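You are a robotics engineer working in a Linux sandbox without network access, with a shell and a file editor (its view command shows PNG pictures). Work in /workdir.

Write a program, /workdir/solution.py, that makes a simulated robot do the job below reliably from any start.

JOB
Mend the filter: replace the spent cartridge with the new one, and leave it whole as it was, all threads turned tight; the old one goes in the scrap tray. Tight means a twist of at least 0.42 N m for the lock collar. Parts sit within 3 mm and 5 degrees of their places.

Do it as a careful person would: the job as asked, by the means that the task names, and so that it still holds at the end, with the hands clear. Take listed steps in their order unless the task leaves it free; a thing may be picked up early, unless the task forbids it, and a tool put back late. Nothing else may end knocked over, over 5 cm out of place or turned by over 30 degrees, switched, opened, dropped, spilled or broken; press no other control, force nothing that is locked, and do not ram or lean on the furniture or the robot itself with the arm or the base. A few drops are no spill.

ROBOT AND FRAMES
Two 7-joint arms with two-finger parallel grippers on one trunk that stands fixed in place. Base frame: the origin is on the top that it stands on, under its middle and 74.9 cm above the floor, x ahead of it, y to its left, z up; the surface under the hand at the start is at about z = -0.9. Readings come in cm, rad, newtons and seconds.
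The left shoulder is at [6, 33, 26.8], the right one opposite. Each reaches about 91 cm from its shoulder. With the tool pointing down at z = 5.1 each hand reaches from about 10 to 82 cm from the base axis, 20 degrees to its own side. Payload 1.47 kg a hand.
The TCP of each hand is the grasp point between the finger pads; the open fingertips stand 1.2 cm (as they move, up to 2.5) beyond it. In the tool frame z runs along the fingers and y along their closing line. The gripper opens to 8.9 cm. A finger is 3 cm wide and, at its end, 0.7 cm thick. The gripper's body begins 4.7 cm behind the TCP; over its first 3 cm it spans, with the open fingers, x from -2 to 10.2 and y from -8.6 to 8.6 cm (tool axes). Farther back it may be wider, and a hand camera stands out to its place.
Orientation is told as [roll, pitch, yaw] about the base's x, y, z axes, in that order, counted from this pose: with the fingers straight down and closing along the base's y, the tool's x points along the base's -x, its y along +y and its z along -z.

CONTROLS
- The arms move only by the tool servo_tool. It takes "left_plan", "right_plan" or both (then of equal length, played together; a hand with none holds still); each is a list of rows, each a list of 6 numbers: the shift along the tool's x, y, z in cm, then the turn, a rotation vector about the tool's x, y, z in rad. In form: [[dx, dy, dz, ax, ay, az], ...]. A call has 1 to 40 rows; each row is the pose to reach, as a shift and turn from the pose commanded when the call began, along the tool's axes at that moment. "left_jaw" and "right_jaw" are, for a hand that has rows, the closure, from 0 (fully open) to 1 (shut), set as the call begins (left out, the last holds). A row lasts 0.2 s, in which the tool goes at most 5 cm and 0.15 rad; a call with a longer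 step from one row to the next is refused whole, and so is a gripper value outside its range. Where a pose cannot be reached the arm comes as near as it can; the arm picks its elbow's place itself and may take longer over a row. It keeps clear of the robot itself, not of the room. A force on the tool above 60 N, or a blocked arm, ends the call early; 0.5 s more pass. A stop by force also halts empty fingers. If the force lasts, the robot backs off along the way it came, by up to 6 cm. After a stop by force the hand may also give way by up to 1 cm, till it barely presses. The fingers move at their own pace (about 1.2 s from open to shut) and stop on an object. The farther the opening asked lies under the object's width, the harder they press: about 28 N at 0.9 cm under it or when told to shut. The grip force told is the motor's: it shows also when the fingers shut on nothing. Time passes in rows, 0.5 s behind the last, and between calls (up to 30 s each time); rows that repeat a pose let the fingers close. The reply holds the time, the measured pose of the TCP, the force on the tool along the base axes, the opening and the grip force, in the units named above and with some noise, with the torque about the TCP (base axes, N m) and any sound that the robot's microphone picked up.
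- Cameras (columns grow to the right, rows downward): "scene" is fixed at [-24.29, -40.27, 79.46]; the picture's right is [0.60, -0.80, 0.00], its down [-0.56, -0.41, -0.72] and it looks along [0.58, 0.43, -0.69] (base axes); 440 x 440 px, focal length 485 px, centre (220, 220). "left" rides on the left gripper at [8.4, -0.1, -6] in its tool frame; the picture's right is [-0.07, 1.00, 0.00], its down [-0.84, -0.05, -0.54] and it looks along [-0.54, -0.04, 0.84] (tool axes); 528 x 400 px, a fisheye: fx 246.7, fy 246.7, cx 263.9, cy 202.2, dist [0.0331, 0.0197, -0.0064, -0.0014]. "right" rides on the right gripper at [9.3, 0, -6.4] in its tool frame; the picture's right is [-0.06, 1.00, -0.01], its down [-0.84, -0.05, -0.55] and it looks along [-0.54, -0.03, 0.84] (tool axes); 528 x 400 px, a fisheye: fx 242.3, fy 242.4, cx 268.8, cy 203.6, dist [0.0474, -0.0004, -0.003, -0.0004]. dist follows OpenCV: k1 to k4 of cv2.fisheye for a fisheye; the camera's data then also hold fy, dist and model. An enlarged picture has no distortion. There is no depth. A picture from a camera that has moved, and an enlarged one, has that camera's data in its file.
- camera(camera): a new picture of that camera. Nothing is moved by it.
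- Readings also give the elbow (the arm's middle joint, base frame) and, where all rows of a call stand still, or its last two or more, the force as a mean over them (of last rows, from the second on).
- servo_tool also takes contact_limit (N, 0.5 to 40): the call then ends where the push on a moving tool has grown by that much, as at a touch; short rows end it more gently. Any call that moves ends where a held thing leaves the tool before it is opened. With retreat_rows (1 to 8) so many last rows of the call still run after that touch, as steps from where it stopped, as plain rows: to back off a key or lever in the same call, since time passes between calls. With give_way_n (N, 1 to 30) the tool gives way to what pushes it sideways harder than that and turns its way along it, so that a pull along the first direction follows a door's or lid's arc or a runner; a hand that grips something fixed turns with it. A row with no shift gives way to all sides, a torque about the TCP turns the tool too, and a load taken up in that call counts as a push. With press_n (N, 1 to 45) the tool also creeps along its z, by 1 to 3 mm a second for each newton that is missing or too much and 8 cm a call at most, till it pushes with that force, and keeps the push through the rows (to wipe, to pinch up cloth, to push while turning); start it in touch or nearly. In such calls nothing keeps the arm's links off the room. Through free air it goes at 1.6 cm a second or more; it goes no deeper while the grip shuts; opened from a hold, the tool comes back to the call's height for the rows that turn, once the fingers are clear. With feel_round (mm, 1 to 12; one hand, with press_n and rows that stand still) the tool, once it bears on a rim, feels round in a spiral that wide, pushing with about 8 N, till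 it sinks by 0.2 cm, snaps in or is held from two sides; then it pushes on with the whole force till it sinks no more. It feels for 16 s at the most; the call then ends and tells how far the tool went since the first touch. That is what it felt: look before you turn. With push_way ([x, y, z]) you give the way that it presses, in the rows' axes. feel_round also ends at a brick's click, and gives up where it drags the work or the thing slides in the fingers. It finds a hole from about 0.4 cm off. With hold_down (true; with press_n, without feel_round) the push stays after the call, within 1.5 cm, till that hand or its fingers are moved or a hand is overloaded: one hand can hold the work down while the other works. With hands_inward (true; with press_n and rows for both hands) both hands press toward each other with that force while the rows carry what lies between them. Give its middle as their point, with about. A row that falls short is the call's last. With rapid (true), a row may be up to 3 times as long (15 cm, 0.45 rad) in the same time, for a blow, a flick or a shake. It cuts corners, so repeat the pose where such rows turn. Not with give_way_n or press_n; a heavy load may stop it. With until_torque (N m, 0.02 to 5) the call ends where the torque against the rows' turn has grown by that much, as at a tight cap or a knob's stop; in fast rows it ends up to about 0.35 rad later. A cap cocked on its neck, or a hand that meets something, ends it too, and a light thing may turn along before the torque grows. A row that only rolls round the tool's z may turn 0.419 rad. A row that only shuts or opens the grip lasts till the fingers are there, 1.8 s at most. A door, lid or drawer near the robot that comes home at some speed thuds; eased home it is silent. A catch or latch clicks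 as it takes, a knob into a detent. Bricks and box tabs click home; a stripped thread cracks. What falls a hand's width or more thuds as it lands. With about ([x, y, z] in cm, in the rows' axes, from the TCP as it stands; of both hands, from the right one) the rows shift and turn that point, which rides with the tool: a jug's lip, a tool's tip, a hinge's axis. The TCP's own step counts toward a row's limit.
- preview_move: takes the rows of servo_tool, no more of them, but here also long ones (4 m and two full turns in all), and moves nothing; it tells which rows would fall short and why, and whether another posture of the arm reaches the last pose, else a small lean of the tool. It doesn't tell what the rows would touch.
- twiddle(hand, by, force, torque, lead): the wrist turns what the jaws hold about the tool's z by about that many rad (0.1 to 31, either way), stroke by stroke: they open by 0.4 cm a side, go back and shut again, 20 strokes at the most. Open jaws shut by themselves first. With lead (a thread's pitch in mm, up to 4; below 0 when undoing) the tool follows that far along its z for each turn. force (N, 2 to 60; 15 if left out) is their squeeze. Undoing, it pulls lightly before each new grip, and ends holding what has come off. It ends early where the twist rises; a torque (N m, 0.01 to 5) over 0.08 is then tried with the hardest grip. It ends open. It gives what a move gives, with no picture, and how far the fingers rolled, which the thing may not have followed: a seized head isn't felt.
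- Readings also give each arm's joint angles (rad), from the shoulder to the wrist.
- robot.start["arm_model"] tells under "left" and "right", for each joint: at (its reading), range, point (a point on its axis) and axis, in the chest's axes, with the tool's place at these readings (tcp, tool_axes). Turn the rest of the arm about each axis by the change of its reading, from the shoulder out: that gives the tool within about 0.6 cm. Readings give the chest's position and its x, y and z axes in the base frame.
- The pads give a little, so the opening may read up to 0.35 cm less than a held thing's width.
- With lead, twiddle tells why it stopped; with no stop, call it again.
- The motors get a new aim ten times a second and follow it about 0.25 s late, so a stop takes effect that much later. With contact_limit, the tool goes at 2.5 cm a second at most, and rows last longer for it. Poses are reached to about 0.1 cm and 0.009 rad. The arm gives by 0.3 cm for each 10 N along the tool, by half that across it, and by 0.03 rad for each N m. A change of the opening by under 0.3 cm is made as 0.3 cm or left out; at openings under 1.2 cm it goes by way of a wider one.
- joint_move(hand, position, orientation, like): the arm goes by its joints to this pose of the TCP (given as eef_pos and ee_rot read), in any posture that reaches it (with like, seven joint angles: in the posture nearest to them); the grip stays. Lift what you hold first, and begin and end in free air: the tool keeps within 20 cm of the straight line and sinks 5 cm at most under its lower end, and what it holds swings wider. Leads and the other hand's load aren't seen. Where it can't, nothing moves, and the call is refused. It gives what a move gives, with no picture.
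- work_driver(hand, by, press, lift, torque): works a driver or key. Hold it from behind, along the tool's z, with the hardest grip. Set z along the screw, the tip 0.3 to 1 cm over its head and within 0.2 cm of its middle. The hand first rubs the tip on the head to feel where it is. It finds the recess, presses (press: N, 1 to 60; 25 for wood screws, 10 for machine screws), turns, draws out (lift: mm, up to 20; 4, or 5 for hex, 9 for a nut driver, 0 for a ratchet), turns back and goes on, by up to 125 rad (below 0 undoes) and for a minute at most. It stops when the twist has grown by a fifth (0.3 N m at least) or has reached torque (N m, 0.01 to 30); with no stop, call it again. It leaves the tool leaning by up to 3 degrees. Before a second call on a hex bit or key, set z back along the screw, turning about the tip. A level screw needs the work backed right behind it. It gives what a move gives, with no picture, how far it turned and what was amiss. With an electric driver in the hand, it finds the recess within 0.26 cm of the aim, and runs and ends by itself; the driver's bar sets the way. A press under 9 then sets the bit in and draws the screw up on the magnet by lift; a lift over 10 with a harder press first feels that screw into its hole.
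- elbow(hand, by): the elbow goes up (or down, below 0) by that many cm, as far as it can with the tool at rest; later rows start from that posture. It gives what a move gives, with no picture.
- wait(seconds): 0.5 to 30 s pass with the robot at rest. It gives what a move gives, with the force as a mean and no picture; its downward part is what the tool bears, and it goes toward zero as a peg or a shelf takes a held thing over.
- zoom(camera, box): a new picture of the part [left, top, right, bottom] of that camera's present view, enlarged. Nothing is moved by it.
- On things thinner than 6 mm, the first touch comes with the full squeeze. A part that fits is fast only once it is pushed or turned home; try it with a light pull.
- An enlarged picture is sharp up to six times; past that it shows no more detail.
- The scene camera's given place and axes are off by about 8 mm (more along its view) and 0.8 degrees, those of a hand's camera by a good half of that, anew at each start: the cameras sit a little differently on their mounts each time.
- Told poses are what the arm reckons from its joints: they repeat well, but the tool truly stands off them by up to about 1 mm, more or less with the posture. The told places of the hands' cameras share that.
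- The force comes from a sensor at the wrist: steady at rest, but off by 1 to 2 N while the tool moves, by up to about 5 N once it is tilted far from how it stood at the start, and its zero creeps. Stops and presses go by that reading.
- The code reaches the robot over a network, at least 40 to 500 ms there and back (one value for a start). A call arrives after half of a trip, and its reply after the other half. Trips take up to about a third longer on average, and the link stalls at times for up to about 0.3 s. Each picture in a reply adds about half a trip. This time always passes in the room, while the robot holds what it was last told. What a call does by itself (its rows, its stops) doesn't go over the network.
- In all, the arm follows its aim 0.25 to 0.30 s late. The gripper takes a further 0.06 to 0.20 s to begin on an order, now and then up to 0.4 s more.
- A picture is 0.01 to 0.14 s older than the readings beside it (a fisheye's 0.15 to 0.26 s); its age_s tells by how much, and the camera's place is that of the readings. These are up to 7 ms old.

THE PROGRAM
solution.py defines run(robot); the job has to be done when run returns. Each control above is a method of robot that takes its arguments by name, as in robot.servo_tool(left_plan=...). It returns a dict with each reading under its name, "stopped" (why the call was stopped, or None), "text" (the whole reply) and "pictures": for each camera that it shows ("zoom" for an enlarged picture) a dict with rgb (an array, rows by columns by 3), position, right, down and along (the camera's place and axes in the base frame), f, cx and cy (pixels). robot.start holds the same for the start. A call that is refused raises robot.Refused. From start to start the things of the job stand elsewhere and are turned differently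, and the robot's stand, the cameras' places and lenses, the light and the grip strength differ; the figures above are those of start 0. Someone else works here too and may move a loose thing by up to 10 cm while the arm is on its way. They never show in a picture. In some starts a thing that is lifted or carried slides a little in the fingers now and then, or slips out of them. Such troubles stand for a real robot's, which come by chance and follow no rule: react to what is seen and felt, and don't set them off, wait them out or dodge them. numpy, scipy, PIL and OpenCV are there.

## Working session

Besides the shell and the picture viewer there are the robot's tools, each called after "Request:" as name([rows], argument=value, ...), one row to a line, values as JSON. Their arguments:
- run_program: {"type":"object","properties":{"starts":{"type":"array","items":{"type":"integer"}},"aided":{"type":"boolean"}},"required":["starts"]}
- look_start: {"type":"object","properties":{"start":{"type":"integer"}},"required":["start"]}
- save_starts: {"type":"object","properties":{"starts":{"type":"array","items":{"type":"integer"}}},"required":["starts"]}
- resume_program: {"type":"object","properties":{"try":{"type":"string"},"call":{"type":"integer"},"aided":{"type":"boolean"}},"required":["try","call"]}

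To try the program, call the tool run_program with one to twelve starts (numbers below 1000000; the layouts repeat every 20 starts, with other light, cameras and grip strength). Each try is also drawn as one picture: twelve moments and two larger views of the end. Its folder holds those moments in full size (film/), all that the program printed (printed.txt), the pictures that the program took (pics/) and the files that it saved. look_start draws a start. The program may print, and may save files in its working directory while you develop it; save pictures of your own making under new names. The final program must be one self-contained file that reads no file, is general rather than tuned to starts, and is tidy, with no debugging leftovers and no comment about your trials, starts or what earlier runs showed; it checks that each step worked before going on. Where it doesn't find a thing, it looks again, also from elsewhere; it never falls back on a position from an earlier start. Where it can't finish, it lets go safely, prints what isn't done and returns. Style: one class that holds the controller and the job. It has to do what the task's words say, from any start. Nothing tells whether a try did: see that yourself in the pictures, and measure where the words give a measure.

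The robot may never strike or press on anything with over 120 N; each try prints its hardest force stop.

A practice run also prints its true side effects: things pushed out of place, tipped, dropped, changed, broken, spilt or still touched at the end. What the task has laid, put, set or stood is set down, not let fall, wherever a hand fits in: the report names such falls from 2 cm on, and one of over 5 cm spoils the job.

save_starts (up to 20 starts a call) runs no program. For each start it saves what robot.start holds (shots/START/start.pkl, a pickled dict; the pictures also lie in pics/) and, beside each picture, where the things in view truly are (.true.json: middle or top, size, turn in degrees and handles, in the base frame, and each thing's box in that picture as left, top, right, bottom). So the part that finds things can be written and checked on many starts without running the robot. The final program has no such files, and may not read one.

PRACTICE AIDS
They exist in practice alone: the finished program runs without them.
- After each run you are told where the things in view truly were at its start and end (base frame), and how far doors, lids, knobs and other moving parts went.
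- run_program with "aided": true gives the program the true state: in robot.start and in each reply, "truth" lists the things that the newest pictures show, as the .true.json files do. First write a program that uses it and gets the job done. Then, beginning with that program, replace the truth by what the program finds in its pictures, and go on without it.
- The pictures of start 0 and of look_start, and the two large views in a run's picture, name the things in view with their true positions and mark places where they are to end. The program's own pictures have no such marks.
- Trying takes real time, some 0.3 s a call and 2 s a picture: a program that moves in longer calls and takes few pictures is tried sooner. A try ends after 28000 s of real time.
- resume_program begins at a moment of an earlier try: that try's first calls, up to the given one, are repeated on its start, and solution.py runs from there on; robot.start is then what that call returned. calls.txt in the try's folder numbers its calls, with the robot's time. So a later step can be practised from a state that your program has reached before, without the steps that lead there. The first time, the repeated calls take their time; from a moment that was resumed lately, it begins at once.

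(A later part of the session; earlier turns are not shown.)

Request:
run_program(starts=[212,213,214,215,216,217,218,219,228,226,231,229])

```text
start 212: the program ran to its end; ended at 676 s after 375 calls; force stops 0; side effects: none; picture: runs/046_start212/film.png
truly, at the start (base frame, cm): new cartridge middle [42.3, -13.2, 4.3], turned 95.0 degrees; filter bowl middle [33.7, -2.7, 10.4], turned -83.0 degrees; lock collar middle [33.7, -2.7, 5.0], turned -83.0 degrees; scrap top [25.2, 15.3, 0.2], turned -68.0 degrees; leaflet middle [65.9, 5.9, 13.0], turned -75.0 degrees; scrap tray middle [25.2, 15.3, 1.3], turned -68.0 degrees
truly, at the end (base frame, cm): new cartridge middle [33.6, -2.7, 8.4], turned 113.0 degrees; filter bowl middle [33.6, -2.7, 10.4], turned -83.0 degrees; lock collar middle [33.7, -2.7, 5.0], turned -86.0 degrees; spent cartridge middle [25.3, 15.2, 4.7], turned -80.0 degrees; scrap top [25.2, 15.3, 0.2], turned -68.0 degrees; leaflet middle [65.9, 5.9, 13.0], turned -75.0 degrees; scrap tray middle [25.2, 15.3, 1.3], turned -68.0 degrees
The lock collar stands fast at 0.77 N m, after 2.7 turns.

start 213: the program ran to its end; ended at 668 s after 330 calls; force stops 0; side effects: none; picture: runs/046_start213/film.png
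truly, at the start (base frame, cm): new cartridge middle [30.1, -14.1, 3.8], turned -160.0 degrees; filter bowl middle [31.4, 1.4, 9.5], turned -95.0 degrees; lock collar middle [31.4, 1.4, 4.5], turned -95.0 degrees; scrap top [31.6, 24.2, 0.0], turned -84.0 degrees; scrap tray middle [31.6, 24.2, 1.0], turned -84.0 degrees; leaflet middle [66.9, 7.2, 12.2], turned -88.0 degrees
truly, at the end (base frame, cm): new cartridge middle [31.4, 1.4, 7.7], turned -162.0 degrees; filter bowl middle [31.3, 1.4, 9.5], turned -136.0 degrees; lock collar middle [31.4, 1.4, 4.5], turned -44.0 degrees; spent cartridge middle [31.5, 24.3, 4.2], turned -91.0 degrees; scrap top [31.6, 24.2, 0.0], turned -84.0 degrees; leaflet middle [66.9, 7.2, 12.2], turned -88.0 degrees; scrap tray middle [31.6, 24.2, 1.0], turned -84.0 degrees
The lock collar stands fast at 0.60 N m, after 3.1 turns.

start 214: the program ran to its end; ended at 731 s after 337 calls; force stops 0; side effects: none; picture: runs/046_start214/film.png
truly, at the start (base frame, cm): new cartridge middle [26.4, -28.7, 3.6], turned 150.0 degrees; filter bowl middle [32.9, -8.3, 9.4], turned -93.0 degrees; lock collar middle [32.9, -8.3, 4.3], turned -93.0 degrees; scrap top [23.6, 6.7, -0.3], turned -120.0 degrees; scrap tray middle [23.6, 6.7, 0.7], turned -120.0 degrees; leaflet middle [68.6, -18.9, 13.3], turned -92.0 degrees
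truly, at the end (base frame, cm): new cartridge middle [32.9, -8.3, 7.5], turned 146.0 degrees; filter bowl middle [32.9, -8.3, 9.4], turned -90.0 degrees; lock collar middle [32.9, -8.3, 4.3], turned -22.0 degrees; spent cartridge middle [23.9, 6.7, 4.0], turned -87.0 degrees; scrap top [23.6, 6.7, -0.3], turned -120.0 degrees; scrap tray middle [23.6, 6.7, 0.7], turned -120.0 degrees; leaflet middle [68.6, -18.9, 13.3], turned -92.0 degrees
The lock collar stands fast at 0.80 N m, after 3.1 turns.

start 215: the program ran to its end; ended at 765 s after 340 calls; force stops 0; side effects: none; picture: runs/046_start215/film.png
truly, at the start (base frame, cm): new cartridge middle [29.5, -17.9, 3.9], turned -71.0 degrees; filter bowl middle [26.9, -9.7, 9.7], turned -75.0 degrees; lock collar middle [26.9, -9.7, 4.6], turned -75.0 degrees; scrap top [19.5, 12.0, -0.1], turned -81.0 degrees; leaflet middle [56.3, -3.0, 13.4], turned -65.0 degrees
truly, at the end (base frame, cm): new cartridge middle [26.8, -9.7, 7.8], turned -38.0 degrees; filter bowl middle [26.8, -9.7, 9.7], turned -75.0 degrees; lock collar middle [26.9, -9.7, 4.6], turned -46.0 degrees; spent cartridge middle [19.8, 12.1, 4.2], turned -76.0 degrees; scrap top [19.5, 12.0, -0.1], turned -81.0 degrees; leaflet middle [56.3, -3.0, 13.4], turned -65.0 degrees; scrap tray middle [19.5, 12.0, 1.0], turned -81.0 degrees
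The lock collar stands fast at 0.83 N m, after 2.9 turns.

start 216: the program ran to its end; ended at 733 s after 357 calls; force stops 0; side effects: none; picture: runs/046_start216/film.png
truly, at the start (base frame, cm): new cartridge middle [39.9, 3.0, 4.5], turned 24.0 degrees; filter bowl middle [32.2, 1.5, 10.8], turned -100.0 degrees; lock collar middle [32.2, 1.5, 5.3], turned -100.0 degrees; scrap top [37.0, 23.8, 0.2], turned -73.0 degrees; leaflet middle [58.2, -15.0, 12.5], turned -107.0 degrees; scrap tray middle [37.0, 23.8, 1.3], turned -73.0 degrees
truly, at the end (base frame, cm): new cartridge middle [32.1, 1.5, 8.8], turned 21.0 degrees; filter bowl middle [32.1, 1.5, 10.8], turned -135.0 degrees; lock collar middle [32.2, 1.5, 5.3], turned -105.0 degrees; spent cartridge middle [36.9, 23.9, 4.9], turned -100.0 degrees; scrap top [37.0, 23.8, 0.2], turned -73.0 degrees; leaflet middle [58.2, -15.0, 12.5], turned -107.0 degrees; scrap tray middle [37.0, 23.8, 1.3], turned -73.0 degrees
The lock collar stands fast at 0.83 N m, after 3.2 turns.

start 217: the program ran to its end; ended at 691 s after 339 calls; force stops 0; side effects: none; picture: runs/046_start217/film.png
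truly, at the start (base frame, cm): new cartridge middle [17.6, -16.1, 3.5], turned -148.0 degrees; filter bowl middle [29.1, -3.7, 9.2], turned -96.0 degrees; lock collar middle [29.1, -3.7, 4.2], turned -96.0 degrees; scrap top [31.8, 12.8, -0.3], turned -93.0 degrees; leaflet middle [58.2, -9.5, 13.2], turned -110.0 degrees; scrap tray middle [31.8, 12.8, 0.7], turned -93.0 degrees
truly, at the end (base frame, cm): new cartridge middle [29.1, -3.6, 7.4], turned -151.0 degrees; filter bowl middle [29.1, -3.6, 9.2], turned -96.0 degrees; lock collar middle [29.1, -3.7, 4.2], turned -21.0 degrees; spent cartridge middle [32.1, 12.8, 3.9], turned -100.0 degrees; scrap top [31.8, 12.8, -0.3], turned -93.0 degrees; leaflet middle [58.2, -9.5, 13.2], turned -110.0 degrees; scrap tray middle [31.8, 12.8, 0.7], turned -93.0 degrees
The lock collar stands fast at 0.85 N m, after 3.3 turns.

start 218: the program ran to its end; ended at 966 s after 417 calls; force stops 0; side effects: none; picture: runs/046_start218/film.png
truly, at the start (base frame, cm): new cartridge middle [13.5, -3.2, 3.7], turned 137.0 degrees; filter bowl middle [20.4, -0.3, 9.6], turned -94.0 degrees; lock collar middle [20.4, -0.3, 4.4], turned -94.0 degrees; scrap top [34.9, 10.3, -0.2], turned -85.0 degrees; leaflet middle [53.8, -1.1, 11.8], turned -101.0 degrees; scrap tray middle [34.9, 10.3, 0.8], turned -85.0 degrees
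truly, at the end (base frame, cm): new cartridge middle [20.4, -0.3, 7.7], turned 136.0 degrees; filter bowl middle [20.4, -0.3, 9.6], turned -104.0 degrees; lock collar middle [20.4, -0.3, 4.4], turned -76.0 degrees; spent cartridge middle [34.8, 10.3, 4.1], turned -96.0 degrees; scrap top [34.9, 10.3, -0.2], turned -85.0 degrees; scrap tray middle [34.9, 10.3, 0.8], turned -85.0 degrees; leaflet middle [53.8, -1.1, 11.8], turned -101.0 degrees
The lock collar stands fast at 0.80 N m, after 3.4 turns.

start 219: the program ran to its end; ended at 837 s after 376 calls; force stops 0; side effects: none; picture: runs/046_start219/film.png
truly, at the start (base frame, cm): new cartridge middle [30.3, -11.7, 3.6], turned 28.0 degrees; filter bowl middle [24.7, 0.8, 9.5], turned -99.0 degrees; lock collar middle [24.7, 0.8, 4.3], turned -99.0 degrees; scrap top [14.5, 13.4, -0.3], turned -105.0 degrees; leaflet middle [50.7, -13.9, 12.9], turned -98.0 degrees; scrap tray middle [14.5, 13.4, 0.8], turned -105.0 degrees
truly, at the end (base frame, cm): new cartridge middle [24.6, 0.8, 7.6], turned 31.0 degrees; filter bowl middle [24.6, 0.8, 9.5], turned -99.0 degrees; lock collar middle [24.7, 0.8, 4.3], turned -48.0 degrees; spent cartridge middle [14.6, 13.4, 4.0], turned -71.0 degrees; scrap top [14.5, 13.4, -0.3], turned -105.0 degrees; leaflet middle [50.7, -13.9, 12.9], turned -98.0 degrees; scrap tray middle [14.5, 13.4, 0.8], turned -105.0 degrees
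The lock collar stands fast at 0.84 N m, after 3.7 turns.

start 228: the program ran to its end; ended at 679 s after 347 calls; force stops 0; side effects: none; picture: runs/046_start228/film.png
truly, at the start (base frame, cm): new cartridge middle [39.5, -7.2, 3.6], turned 115.0 degrees; filter bowl middle [27.3, 13.2, 9.2], turned -79.0 degrees; lock collar middle [27.3, 13.2, 4.2], turned -79.0 degrees; scrap top [23.6, 32.7, -0.2], turned -97.0 degrees; leaflet middle [60.8, 8.3, 13.0], turned -70.0 degrees; scrap tray middle [23.6, 32.7, 0.9], turned -97.0 degrees
truly, at the end (base frame, cm): new cartridge middle [27.3, 13.2, 7.4], turned 121.0 degrees; filter bowl middle [27.3, 13.2, 9.2], turned -98.0 degrees; lock collar middle [27.3, 13.2, 4.2], turned -6.0 degrees; spent cartridge middle [23.5, 32.7, 4.0], turned -138.0 degrees; scrap top [23.6, 32.7, -0.2], turned -97.0 degrees; leaflet middle [60.8, 8.3, 13.0], turned -70.0 degrees; scrap tray middle [23.6, 32.7, 0.9], turned -97.0 degrees
The lock collar stands fast at 0.64 N m, after 2.8 turns.

start 226: the program ran to its end; ended at 763 s after 369 calls; force stops 1, the hardest at 60 N; side effects: none; picture: runs/046_start226/film.png
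truly, at the start (base frame, cm): new cartridge middle [19.1, -5.2, 3.2], turned -146.0 degrees; filter bowl middle [29.4, 10.0, 8.8], turned -87.0 degrees; lock collar middle [29.4, 10.0, 3.9], turned -87.0 degrees; scrap top [29.0, 32.7, -0.6], turned -85.0 degrees; leaflet middle [59.6, 11.6, 12.0], turned -76.0 degrees; scrap tray middle [29.0, 32.7, 0.6], turned -85.0 degrees
truly, at the end (base frame, cm): new cartridge middle [29.4, 10.0, 7.0], turned -150.0 degrees; filter bowl middle [29.4, 10.1, 8.8], turned -92.0 degrees; lock collar middle [29.4, 10.0, 3.9], turned -108.0 degrees; spent cartridge middle [29.1, 32.7, 3.6], turned -95.0 degrees; scrap top [29.0, 32.8, -0.6], turned -85.0 degrees; leaflet middle [59.6, 11.6, 12.0], turned -76.0 degrees; scrap tray middle [29.0, 32.8, 0.6], turned -85.0 degrees
The lock collar stands fast at 1.19 N m, after 3.5 turns.

start 231: the program ran to its end; ended at 735 s after 344 calls; force stops 0; side effects: none; picture: runs/046_start231/film.png
truly, at the start (base frame, cm): new cartridge middle [39.1, -3.8, 4.5], turned -116.0 degrees; filter bowl middle [29.2, 8.3, 10.5], turned -83.0 degrees; lock collar middle [29.2, 8.3, 5.2], turned -83.0 degrees; scrap top [27.2, 33.2, 0.3], turned -82.0 degrees; leaflet middle [56.4, 15.4, 12.9], turned -84.0 degrees; scrap tray middle [27.2, 33.2, 1.4], turned -82.0 degrees
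truly, at the end (base frame, cm): new cartridge middle [29.2, 8.3, 8.6], turned -106.0 degrees; filter bowl middle [29.2, 8.3, 10.5], turned -83.0 degrees; lock collar middle [29.2, 8.3, 5.2], turned -9.0 degrees; spent cartridge middle [27.2, 33.3, 4.8], turned -79.0 degrees; scrap top [27.2, 33.2, 0.3], turned -82.0 degrees; leaflet middle [56.4, 15.4, 12.9], turned -84.0 degrees; scrap tray middle [27.2, 33.2, 1.4], turned -82.0 degrees
The lock collar stands fast at 0.84 N m, after 3.1 turns.

start 229: the program ran to its end; ended at 851 s after 403 calls; force stops 0; side effects: none; picture: runs/046_start229/film.png
truly, at the start (base frame, cm): new cartridge middle [33.3, -17.9, 3.9], turned -5.0 degrees; filter bowl middle [30.8, -8.4, 10.1], turned -94.0 degrees; lock collar middle [30.8, -8.4, 4.7], turned -94.0 degrees; scrap top [28.9, 8.7, -0.3], turned -70.0 degrees; leaflet middle [56.9, -20.2, 12.8], turned -96.0 degrees; scrap tray middle [28.9, 8.7, 0.7], turned -70.0 degrees
truly, at the end (base frame, cm): new cartridge middle [30.7, -8.3, 8.1], turned -6.0 degrees; filter bowl middle [30.7, -8.4, 10.1], turned -119.0 degrees; lock collar middle [30.8, -8.4, 4.7], turned -69.0 degrees; spent cartridge middle [28.9, 8.7, 4.3], turned -91.0 degrees; scrap top [28.9, 8.7, -0.3], turned -70.0 degrees; leaflet middle [56.9, -20.2, 12.8], turned -96.0 degrees; scrap tray middle [28.9, 8.7, 0.7], turned -70.0 degrees
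The new cartridge slipped out of the fingers.
The lock collar stands fast at 0.94 N m, after 3.1 turns.
```

```bash
cd /workdir && cp solution.py sol_046.py; grep -v -E ' s (servo_tool|zoom|camera|elbow|joint_move)$' runs/046_start226/calls.txt | cut -c1-250; awk '$1>135 && $1<235 {printf "%s %s %s; ", $1,$2,substr($4,1,3)}' runs/046_start226/calls.txt; ls runs/046_start226/film
```

```text
136 310.7 ser; 137 312.1 ser; 138 316.0 ser; 139 317.8 ser; 140 320.7 ser; 141 321.6 ser; 142 325.0 ser; 143 325.9 ser; 144 326.1 cam; 145 328.2 ser; 146 329.1 ser; 147 334.3 ser; 148 335.2 ser; 149 336.6 ser; 150 338.7 ser; 151 338.9 cam; 152 342.7 ser; 153 342.9 zoo; 154 344.9 ser; 155 348.9 ser; 156 350.4 ser; 157 352.9 ser; 158 353.9 ser; 159 357.4 ser; 160 358.4 ser; 161 361.9 ser; 162 362.9 ser; 163 367.6 ser; 164 372.3 ser; 165 373.7 ser; 166 375.8 ser; 167 377.2 ser; 168 379.3 ser; 169 382.8 ser; 170 383.8 ser; 171 386.8 ser; 172 386.9 zoo; 173 388.8 ser; 174 391.6 ser; 175 393.3 ser; 176 395.8 ser; 177 396.8 ser; 178 400.5 ser; 179 401.6 ser; 180 404.1 ser; 181 405.1 ser; 182 409.8 ser; 183 414.6 ser; 184 416.1 ser; 185 417.9 ser; 186 419.2 ser; 187 421.0 ser; 188 424.5 ser; 189 425.4 ser; 190 428.8 ser; 191 429.0 zoo; 192 431.6 ser; 193 435.5 ser; 194 437.0 ser; 195 439.6 ser; 196 440.5 ser; 197 444.3 ser; 198 445.2 ser; 199 451.6 ser; 200 452.6 ser; 201 457.3 ser; 202 462.1 ser; 203 463.4 ser; 204 465.6 ser; 205 466.9 ser; 206 469.1 ser; 207 472.5 ser; 208 473.5 ser; 209 481.2 ser; 210 487.4 ser; 211 488.5 ser; 212 490.3 ser; 213 492.0 ser; 214 493.8 ser; 215 495.5 ser; 216 497.8 ser; 217 501.6 ser; 218 502.9 ser; 219 504.1 ser; 220 505.8 ser; 221 507.6 ser; 222 509.3 ser; 223 511.1 ser; 224 513.2 ser; 225 516.9 ser; 226 518.2 ser; 227 519.4 ser; 228 521.1 ser; 229 522.9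 ser; 230 524.6 ser; 231 526.3 ser; 232 528.5 ser; 233 533.4 ser; 234 534.8 ser; 00_0s.png
01_42s.png
02_66s.png
03_102s.png
04_128s.png
05_183s.png
06_230s.png
07_322s.png
08_401s.png
09_564s.png
10_664s.png
11_763s.png
```

View /workdir/runs/046_start226/film.png

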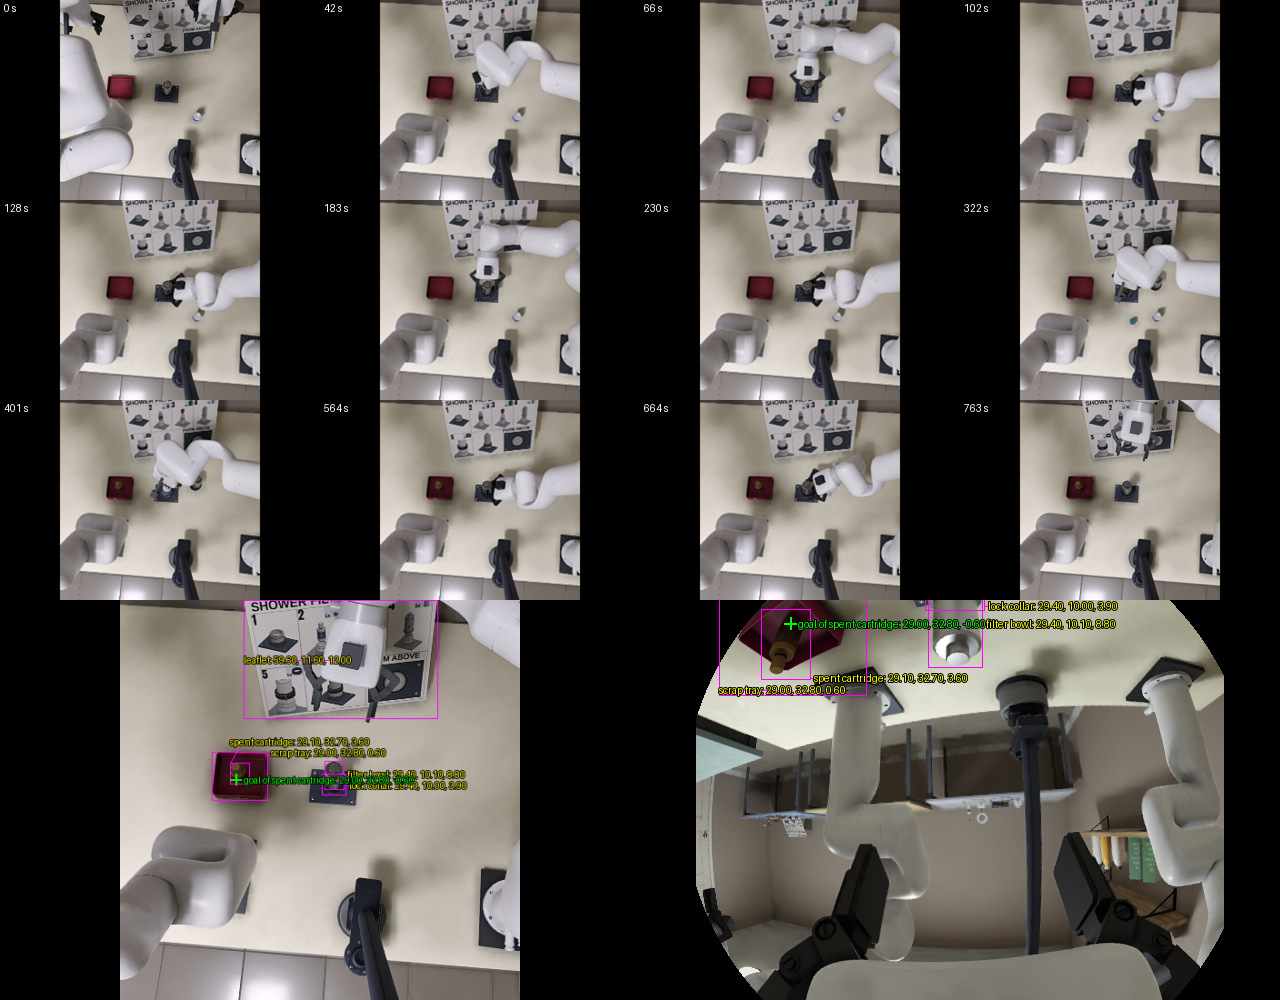

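```bash
cd /workdir && cmp solution.py sol_046.py && wc -l solution.py && grep -nE "open\(|imwrite|pickle|truth|log\.txt|np\.save" solution.py; python3 -m py_compile solution.py && echo ok
```

```text
1207 solution.py
ok
```

Request:
run_program(starts=[220,221,222,223,224,225,227,230,246,248], aided=false)

```text
start 220: the program ran to its end; ended at 715 s after 360 calls; force stops 0; side effects: none; picture: runs/047_start220/film.png
truly, at the start (base frame, cm): new cartridge middle [22.2, -19.1, 3.7], turned -70.0 degrees; filter bowl middle [20.7, -5.0, 9.7], turned -104.0 degrees; lock collar middle [20.7, -5.0, 4.4], turned -104.0 degrees; scrap top [37.8, 16.5, -0.5], turned -76.0 degrees; leaflet middle [46.2, -24.3, 12.6], turned -115.0 degrees; scrap tray middle [37.8, 16.5, 0.6], turned -76.0 degrees
truly, at the end (base frame, cm): new cartridge middle [20.7, -5.0, 7.8], turned -75.0 degrees; filter bowl middle [20.7, -5.0, 9.7], turned -113.0 degrees; lock collar middle [20.7, -5.0, 4.4], turned -33.0 degrees; scrap top [37.9, 16.5, -0.5], turned -76.0 degrees; leaflet middle [46.2, -24.3, 12.6], turned -115.0 degrees; scrap tray middle [37.9, 16.5, 0.6], turned -76.0 degrees
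The lock collar stands fast at 0.76 N m, after 3.3 turns.

start 221: the program ran to its end; ended at 916 s after 457 calls; force stops 0; side effects: none; picture: runs/047_start221/film.png
truly, at the start (base frame, cm): new cartridge middle [25.8, -5.4, 3.7], turned 171.0 degrees; filter bowl middle [24.1, 2.9, 9.2], turned -84.0 degrees; lock collar middle [24.1, 2.9, 4.3], turned -84.0 degrees; scrap top [25.6, 22.2, 0.0], turned -104.0 degrees; leaflet middle [50.4, 3.8, 12.6], turned -97.0 degrees; scrap tray middle [25.6, 22.2, 1.1], turned -104.0 degrees
truly, at the end (base frame, cm): new cartridge middle [24.1, 2.9, 7.4], turned -154.0 degrees; filter bowl middle [24.1, 2.9, 9.2], turned -84.0 degrees; lock collar middle [24.1, 2.9, 4.3], turned -83.0 degrees; spent cartridge middle [25.7, 22.2, 4.1], turned -89.0 degrees; scrap top [25.6, 22.2, 0.0], turned -104.0 degrees; leaflet middle [50.4, 3.8, 12.6], turned -97.0 degrees; scrap tray middle [25.6, 22.2, 1.1], turned -104.0 degrees
The lock collar stands fast at 0.82 N m, after 2.5 turns.

start 222: the program ran to its end; ended at 726 s after 360 calls; force stops 0; side effects: none; picture: runs/047_start222/film.png
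truly, at the start (base frame, cm): new cartridge middle [26.8, -25.0, 3.3], turned 132.0 degrees; filter bowl middle [22.9, -4.0, 8.7], turned -85.0 degrees; lock collar middle [22.9, -4.0, 3.9], turned -85.0 degrees; scrap top [12.7, 6.8, -0.4], turned -87.0 degrees; leaflet middle [53.4, -10.4, 12.3], turned -103.0 degrees; scrap tray middle [12.7, 6.8, 0.7], turned -87.0 degrees
truly, at the end (base frame, cm): new cartridge middle [22.9, -4.0, 7.0], turned 137.0 degrees; filter bowl middle [22.9, -4.0, 8.7], turned -85.0 degrees; lock collar middle [22.9, -4.0, 3.9], turned -67.0 degrees; spent cartridge middle [13.0, 6.7, 3.7], turned 4.0 degrees; scrap top [12.7, 6.8, -0.4], turned -87.0 degrees; leaflet middle [53.4, -10.4, 12.3], turned -103.0 degrees; scrap tray middle [12.7, 6.8, 0.7], turned -87.0 degrees
The lock collar stands fast at 0.84 N m, after 3.5 turns.

start 223: the program ran to its end; ended at 655 s after 338 calls; force stops 0; side effects: none; picture: runs/047_start223/film.png
truly, at the start (base frame, cm): new cartridge middle [34.9, -2.4, 4.1], turned 44.0 degrees; filter bowl middle [35.4, -11.5, 10.2], turned -80.0 degrees; lock collar middle [35.4, -11.5, 4.8], turned -80.0 degrees; scrap top [26.8, 11.4, -0.1], turned -106.0 degrees; scrap tray middle [26.8, 11.4, 1.0], turned -106.0 degrees; leaflet middle [66.2, -5.9, 12.9], turned -63.0 degrees
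truly, at the end (base frame, cm): new cartridge middle [35.3, -11.5, 8.3], turned 42.0 degrees; filter bowl middle [35.3, -11.5, 10.3], turned -79.0 degrees; lock collar middle [35.4, -11.5, 4.8], turned -75.0 degrees; spent cartridge middle [27.0, 11.6, 4.5], turned -77.0 degrees; scrap top [26.8, 11.4, -0.1], turned -106.0 degrees; leaflet middle [66.2, -5.9, 12.9], turned -63.0 degrees; scrap tray middle [26.8, 11.4, 1.0], turned -106.0 degrees
The lock collar stands fast at 0.85 N m, after 2.7 turns.

start 224: the program ran to its end; ended at 1690 s after 1108 calls; force stops 0; side effects: none; picture: runs/047_start224/film.png
truly, at the start (base frame, cm): new cartridge middle [30.1, -12.3, 4.1], turned 24.0 degrees; filter bowl middle [28.6, -1.1, 10.2], turned -98.0 degrees; lock collar middle [28.6, -1.1, 4.8], turned -98.0 degrees; scrap top [27.3, 19.9, 0.0], turned -55.0 degrees; leaflet middle [49.2, -15.4, 13.2], turned -110.0 degrees; scrap tray middle [27.3, 19.9, 1.0], turned -55.0 degrees
truly, at the end (base frame, cm): new cartridge middle [28.6, -1.1, 8.2], turned 8.0 degrees; filter bowl middle [28.7, -1.1, 10.2], turned 65.0 degrees; lock collar middle [28.6, -1.1, 4.8], turned -59.0 degrees; spent cartridge middle [27.4, 19.9, 4.5], turned -103.0 degrees; scrap top [27.3, 19.9, 0.0], turned -55.0 degrees; leaflet middle [49.2, -15.4, 13.2], turned -110.0 degrees; scrap tray middle [27.3, 19.9, 1.0], turned -55.0 degrees
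The lock collar stands fast at 0.78 N m, after 2.6 turns.

start 225: the program ran to its end; ended at 780 s after 377 calls; force stops 0; side effects: none; picture: runs/047_start225/film.png
truly, at the start (base frame, cm): new cartridge middle [43.8, -22.7, 4.2], turned 73.0 degrees; filter bowl middle [28.1, 0.6, 10.1], turned -76.0 degrees; lock collar middle [28.1, 0.6, 4.9], turned -76.0 degrees; scrap top [31.9, 15.5, 0.2], turned -79.0 degrees; scrap tray middle [31.9, 15.5, 1.3], turned -79.0 degrees; leaflet middle [58.3, 6.5, 13.0], turned -62.0 degrees
truly, at the end (base frame, cm): new cartridge middle [28.1, 0.6, 8.2], turned 73.0 degrees; filter bowl middle [28.0, 0.5, 10.1], turned -76.0 degrees; lock collar middle [28.1, 0.6, 4.9], turned -49.0 degrees; spent cartridge middle [31.9, 15.6, 4.6], turned -80.0 degrees; scrap top [31.9, 15.5, 0.2], turned -79.0 degrees; scrap tray middle [31.9, 15.5, 1.3], turned -79.0 degrees; leaflet middle [58.3, 6.5, 13.0], turned -62.0 degrees
The lock collar stands fast at 0.98 N m, after 3.0 turns.

start 227: the program ran to its end; ended at 795 s after 351 calls; force stops 0; side effects: none; picture: runs/047_start227/film.png
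truly, at the start (base frame, cm): new cartridge middle [28.4, -0.7, 3.4], turned 67.0 degrees; filter bowl middle [20.7, 5.5, 9.0], turned -92.0 degrees; lock collar middle [20.7, 5.5, 4.1], turned -92.0 degrees; scrap top [26.1, 22.4, -0.3], turned -52.0 degrees; leaflet middle [49.2, -5.8, 11.5], turned -88.0 degrees; scrap tray middle [26.1, 22.4, 0.8], turned -52.0 degrees
truly, at the end (base frame, cm): new cartridge middle [20.7, 5.5, 7.2], turned 64.0 degrees; filter bowl middle [20.7, 5.5, 9.0], turned -92.0 degrees; lock collar middle [20.7, 5.5, 4.1], turned -6.0 degrees; spent cartridge middle [26.1, 22.3, 3.8], turned -91.0 degrees; scrap top [26.1, 22.4, -0.3], turned -52.0 degrees; leaflet middle [49.2, -5.8, 11.5], turned -88.0 degrees; scrap tray middle [26.1, 22.4, 0.8], turned -52.0 degrees
The lock collar stands fast at 0.80 N m, after 3.3 turns.

start 230: the program ran to its end; ended at 702 s after 371 calls; force stops 0; side effects: none; picture: runs/047_start230/film.png
truly, at the start (base frame, cm): new cartridge middle [37.8, -8.8, 4.6], turned 22.0 degrees; filter bowl middle [31.0, -3.4, 10.9], turned -94.0 degrees; lock collar middle [31.0, -3.4, 5.3], turned -94.0 degrees; scrap top [35.1, 24.6, 0.2], turned -62.0 degrees; leaflet middle [62.1, -15.4, 13.5], turned -91.0 degrees; scrap tray middle [35.1, 24.6, 1.4], turned -62.0 degrees
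truly, at the end (base frame, cm): new cartridge middle [31.0, -3.4, 8.8], turned 27.0 degrees; filter bowl middle [31.0, -3.4, 10.9], turned -102.0 degrees; lock collar middle [31.0, -3.4, 5.3], turned -48.0 degrees; spent cartridge middle [35.2, 24.5, 5.0], turned -98.0 degrees; scrap top [35.1, 24.6, 0.2], turned -62.0 degrees; leaflet middle [62.1, -15.4, 13.5], turned -91.0 degrees; scrap tray middle [35.1, 24.6, 1.4], turned -62.0 degrees
The lock collar stands fast at 0.93 N m, after 2.9 turns.

start 246: the program ran to its end; ended at 733 s after 391 calls; force stops 0; side effects: none; picture: runs/047_start246/film.png
truly, at the start (base frame, cm): new cartridge middle [19.1, -5.2, 3.2], turned -146.0 degrees; filter bowl middle [29.4, 10.0, 8.8], turned -87.0 degrees; lock collar middle [29.4, 10.0, 3.9], turned -87.0 degrees; scrap top [29.0, 32.7, -0.6], turned -85.0 degrees; leaflet middle [59.6, 11.6, 12.0], turned -76.0 degrees; scrap tray middle [29.0, 32.7, 0.6], turned -85.0 degrees
truly, at the end (base frame, cm): new cartridge middle [29.4, 10.0, 7.0], turned -132.0 degrees; filter bowl middle [29.4, 10.0, 8.8], turned -87.0 degrees; lock collar middle [29.4, 10.0, 3.9], turned -83.0 degrees; spent cartridge middle [29.0, 32.7, 3.6], turned -95.0 degrees; scrap top [29.0, 32.7, -0.6], turned -85.0 degrees; leaflet middle [59.6, 11.6, 12.0], turned -76.0 degrees; scrap tray middle [29.0, 32.7, 0.6], turned -85.0 degrees
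The new cartridge slipped out of the fingers.
The lock collar stands fast at 0.89 N m, after 3.5 turns.

start 248: the program ran to its end; ended at 632 s after 326 calls; force stops 0; side effects: none; picture: runs/047_start248/film.png
truly, at the start (base frame, cm): new cartridge middle [39.5, -7.2, 3.6], turned 115.0 degrees; filter bowl middle [27.3, 13.2, 9.2], turned -79.0 degrees; lock collar middle [27.3, 13.2, 4.2], turned -79.0 degrees; scrap top [23.6, 32.7, -0.2], turned -97.0 degrees; scrap tray middle [23.6, 32.7, 0.9], turned -97.0 degrees; leaflet middle [60.8, 8.3, 13.0], turned -70.0 degrees
truly, at the end (base frame, cm): new cartridge middle [27.3, 13.2, 7.4], turned 117.0 degrees; filter bowl middle [27.3, 13.2, 9.2], turned -96.0 degrees; lock collar middle [27.3, 13.2, 4.2], turned -14.0 degrees; spent cartridge middle [23.5, 32.7, 4.0], turned -138.0 degrees; scrap top [23.6, 32.7, -0.2], turned -97.0 degrees; leaflet middle [60.8, 8.3, 13.0], turned -70.0 degrees; scrap tray middle [23.6, 32.7, 0.9], turned -97.0 degrees
The lock collar stands fast at 0.83 N m, after 2.7 turns.
```

View /workdir/runs/047_start220/film.png

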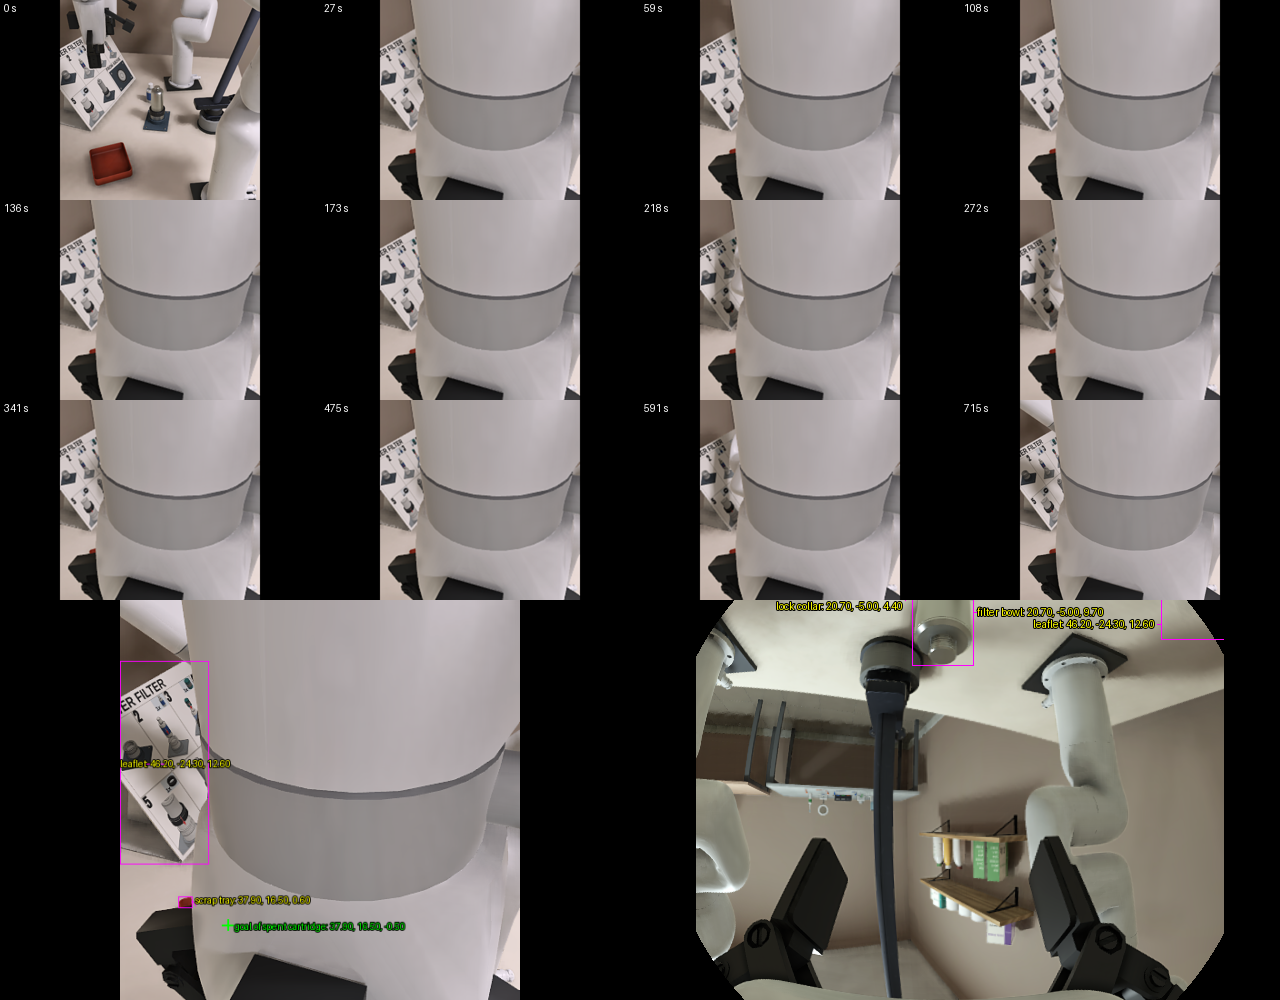

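View /workdir/runs/047_start224/film.png

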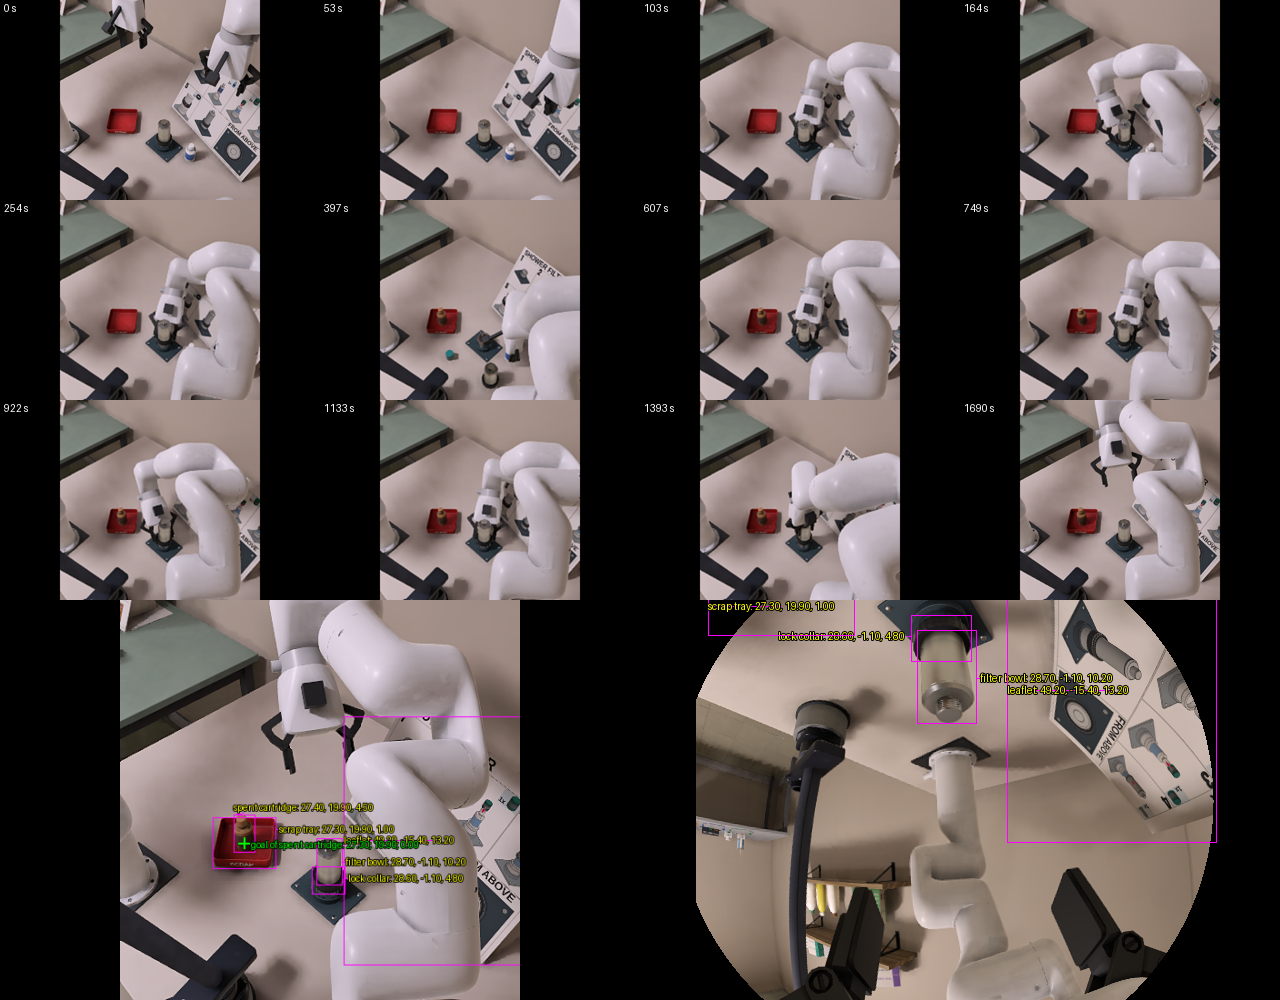

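```bash
cd /workdir && for s in 220 221 222 223 224 225 227 230 246 248; do echo "== $s"; cat runs/047_start$s/printed.txt; done; ls runs/047_start220/pics | tail -20; ls runs/047_start220/film; head -5 runs/047_start224/calls.txt
```

```text
== 220
The lock collar stands fast at 0.76 N m, after 3.3 turns.
== 221
The lock collar stands fast at 0.82 N m, after 2.5 turns.
== 222
The lock collar stands fast at 0.84 N m, after 3.5 turns.
== 223
The lock collar stands fast at 0.85 N m, after 2.7 turns.
== 224
The lock collar stands fast at 0.78 N m, after 2.6 turns.
== 225
The lock collar stands fast at 0.98 N m, after 3.0 turns.
== 227
The lock collar stands fast at 0.80 N m, after 3.3 turns.
== 230
The lock collar stands fast at 0.93 N m, after 2.9 turns.
== 246
The new cartridge slipped out of the fingers.
The lock collar stands fast at 0.89 N m, after 3.5 turns.
== 248
The lock collar stands fast at 0.83 N m, after 2.7 turns.
047_zoom.json
047_zoom.png
050_zoom.json
050_zoom.png
163_right.json
163_right.png
165_right.json
165_right.png
166_zoom.json
166_zoom.png
204_right.json
204_right.png
212_right.json
212_right.png
214_zoom.json
214_zoom.png
235_zoom.json
235_zoom.png
256_zoom.json
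256_zoom.png
00_0s.png
01_27s.png
02_59s.png
03_108s.png
04_136s.png
05_173s.png
06_218s.png
07_272s.png
08_341s.png
09_475s.png
10_591s.png
11_715s.png
1 3.0 s servo_tool
2 4.2 s joint_move
3 5.7 s servo_tool
4 6.8 s elbow
5 8.7 s servo_tool
```

```bash
cd /workdir && python3 - <<'E'
from PIL import Image
import glob
fs=sorted(glob.glob('runs/047_start220/pics/*.png'))
print(fs)
sel=[f for f in fs if int(f.split('/')[-1][:3])>=163]
ims=[Image.open(f).convert('RGB').resize((528,400)) for f in sel]
W=3;H=(len(ims)+2)//3
o=Image.new('RGB',(528*W,400*H))
for i,m in enumerate(ims): o.paste(m,((i%W)*528,(i//W)*400))
o.save('/tmp/m220.png');print(sel)
E
awk '{print $4}' runs/047_start224/calls.txt | uniq -c | awk '{s+=$1; printf "%s x%d (to %d); ", $2,$1,s}'; echo; grep -n "def " solution.py
```

```text
['runs/047_start220/pics/000_left.png', 'runs/047_start220/pics/000_right.png', 'runs/047_start220/pics/000_scene.png', 'runs/047_start220/pics/007_right.png', 'runs/047_start220/pics/011_right.png', 'runs/047_start220/pics/013_right.png', 'runs/047_start220/pics/016_zoom.png', 'runs/047_start220/pics/018_zoom.png', 'runs/047_start220/pics/021_zoom.png', 'runs/047_start220/pics/024_zoom.png', 'runs/047_start220/pics/027_zoom.png', 'runs/047_start220/pics/030_zoom.png', 'runs/047_start220/pics/038_right.png', 'runs/047_start220/pics/039_zoom.png', 'runs/047_start220/pics/043_right.png', 'runs/047_start220/pics/046_right.png', 'runs/047_start220/pics/047_zoom.png', 'runs/047_start220/pics/050_zoom.png', 'runs/047_start220/pics/163_right.png', 'runs/047_start220/pics/165_right.png', 'runs/047_start220/pics/166_zoom.png', 'runs/047_start220/pics/204_right.png', 'runs/047_start220/pics/212_right.png', 'runs/047_start220/pics/214_zoom.png', 'runs/047_start220/pics/235_zoom.png', 'runs/047_start220/pics/256_zoom.png']
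['runs/047_start220/pics/163_right.png', 'runs/047_start220/pics/165_right.png', 'runs/047_start220/pics/166_zoom.png', 'runs/047_start220/pics/204_right.png', 'runs/047_start220/pics/212_right.png', 'runs/047_start220/pics/214_zoom.png', 'runs/047_start220/pics/235_zoom.png', 'runs/047_start220/pics/256_zoom.png']
servo_tool x1 (to 1); joint_move x1 (to 2); servo_tool x1 (to 3); elbow x1 (to 4); servo_tool x1 (to 5); camera x1 (to 6); servo_tool x1 (to 7); camera x1 (to 8); servo_tool x1 (to 9); camera x1 (to 10); servo_tool x1 (to 11); zoom x1 (to 12); servo_tool x1 (to 13); zoom x1 (to 14); servo_tool x1 (to 15); zoom x1 (to 16); servo_tool x1 (to 17); zoom x1 (to 18); servo_tool x1 (to 19); zoom x1 (to 20); elbow x1 (to 21); servo_tool x1 (to 22); zoom x1 (to 23); servo_tool x4 (to 27); camera x1 (to 28); servo_tool x1 (to 29); camera x1 (to 30); zoom x1 (to 31); elbow x1 (to 32); servo_tool x128 (to 160); camera x1 (to 161); servo_tool x1 (to 162); camera x1 (to 163); zoom x1 (to 164); servo_tool x32 (to 196); camera x1 (to 197); servo_tool x6 (to 203); camera x1 (to 204); servo_tool x1 (to 205); zoom x1 (to 206); servo_tool x18 (to 224); zoom x1 (to 225); servo_tool x18 (to 243); zoom x1 (to 244); servo_tool x864 (to 1108); 
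79:def heading(azimuth):
83:def bearing(vector):
87:def nearest_turn(angle, near):
92:def axes_of(pose):
97:def pose_at(place, azimuth, lean, point):
103:def raised(pose, by):
107:def line(start, end, step, turn=0.135):
114:def beyond(box, points):
120:def project(view, points):
132:def rays(view, pixels):
143:def on_level(view, pixels, z):
151:def tones(view):
160:def plan_grid(middle, reach, step):
166:def from_above(view, image, cells, z):
173:def disc(radius):
177:def peaks(score, apart, least):
187:def matched_points(views):
205:def find_leaflet(views):
227:def find_plates(views):
239:def outline_tray(views, table):
254:def find_rivets(view, near):
266:def rivet_places(x, y, table, turn, scale):
271:def match_rivets(views, near):
289:def corrected(view, error):
295:def fit_plate(plate, sightings, top=None):
297:    def misses(values):
302:    def residuals(values):
313:def colour_mask(view, name):
323:def round_points(view, spots, feet, axes):
333:def visible_spots(view, shape, foot, axis):
347:    def seen(spots):
356:def slopes(view, blur):
362:def agreement(view, mask, gradients, spots, feet, axes):
364:    def pixels(spots):
380:def fit_part(view, mask, shape, place, start):
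394:def turned_right(view, foot, axis):
404:def colour_patches(view, mask, z):
418:    def __init__(self, robot):
439:    def reading(self, name):
442:    def measured(self):
445:    def pose(self):
451:    def play(self, path, gap=None, **options):
467:    def follow_aim(self, path, yielded):
471:        def miss(pose):
484:    def move(self, *poses, step=4.0, rest=0, **options):
491:    def raise_elbow(self):
500:    def posture(self):
504:    def take_posture(self, azimuth, position, orientation, joints):
509:    def unwind(self):
516:    def set_gap(self, gap):
524:    def photograph(self, point=None, reach=8.0):
542:    def height(self, over_table):
546:    def room_around(self, points, ignore=()):
569:    def finger_balls(self, gap=None):
574:    def clearance(self, pose, gap=None, ignore=()):
583:    def wrist(self, pose):
587:    def span(self, pose):
592:    def in_reach(self, pose, spare=0.0):
597:    def has_failed(self, pose):
601:    def merit(self, pose, gap, ignore=()):
608:    def azimuths_at(self, place, step):
612:    def best_pose(self, place, point, gap, ignore=(), attitudes=((None, UPRIGHT, 0.0),)):
621:    def lifted_to(self, pose, level):
628:    def way_to(self, goal):
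645:    def travel(self, goal, **options):
659:    def free_places(self, step, keep_off=None):
674:    def turning_place(self, keep_off):
676:        def worst(choice):
685:    def lookouts(self):
691:    def survey(self):
704:    def feel_top(self, expected):
714:    def measure_filter(self, near):
732:    def set_plate(self, plate):
738:    def seat_of(self, name):
742:    def open_table(self, view, name):
756:    def resting(self, name, slope, values):
765:    def fit_loose(self, view, name, places=()):
777:    def spot(self, name):
779:        def confirm(foot, axis):
791:    def spot_tray(self):
796:    def search(self, look):
800:    def seek(self, name):
803:    def find(self, name):
807:    def find_tray(self):
811:    def is_seated(self, name):
814:    def assembly(self):
820:    def opening_for(self, name):
823:    def tray_is_awkward(self):
829:    def grip_for(self, name):
846:    def approach(self, name):
863:    def squeeze(self, name):
868:    def pick(self, name):
886:    def holding(self):
897:    def setting_pose(self, foot, ignore=(), azimuth=None):
903:    def carry(self, pose):
908:    def lower(self, down):
914:    def release(self):
922:    def set_down(self, down, over):
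928:    def park(self, keep_off=None):
936:    def scrap(self):
940:        def in_tray():
943:        def is_inside():
947:        def needs_new_grip():
962:    def press_home(self, down):
964:        def press(force, **options):
976:    def insert(self):
993:    def fetch(self, name):
1001:    def shift(self, name, put):
1008:    def collar_pose(self, azimuth, rise, back=0.0):
1013:    def sweep(self, ignore=()):
1015:        def clear(azimuth):
1024:    def reach_collar(self, rise):
1035:    def grip_collar(self):
1043:    def let_collar_go(self):
1046:    def swing(self, end, rises, **options):
1052:    def leave_collar(self):
1056:    def twist(self):
1061:    def collar_is_free(self):
1070:    def unscrew(self):
1091:    def idle_twist(self, low, high, rise):
1099:    def screw_on(self):
1130:    def get_ready(self):
1140:    def look_around(self):
1151:    def make_room(self):
1156:    def take_bowl_off(self):
1163:    def lock(self):
1172:    def withdraw(self):
1184:    def mend(self):
1206:def run(robot):
```

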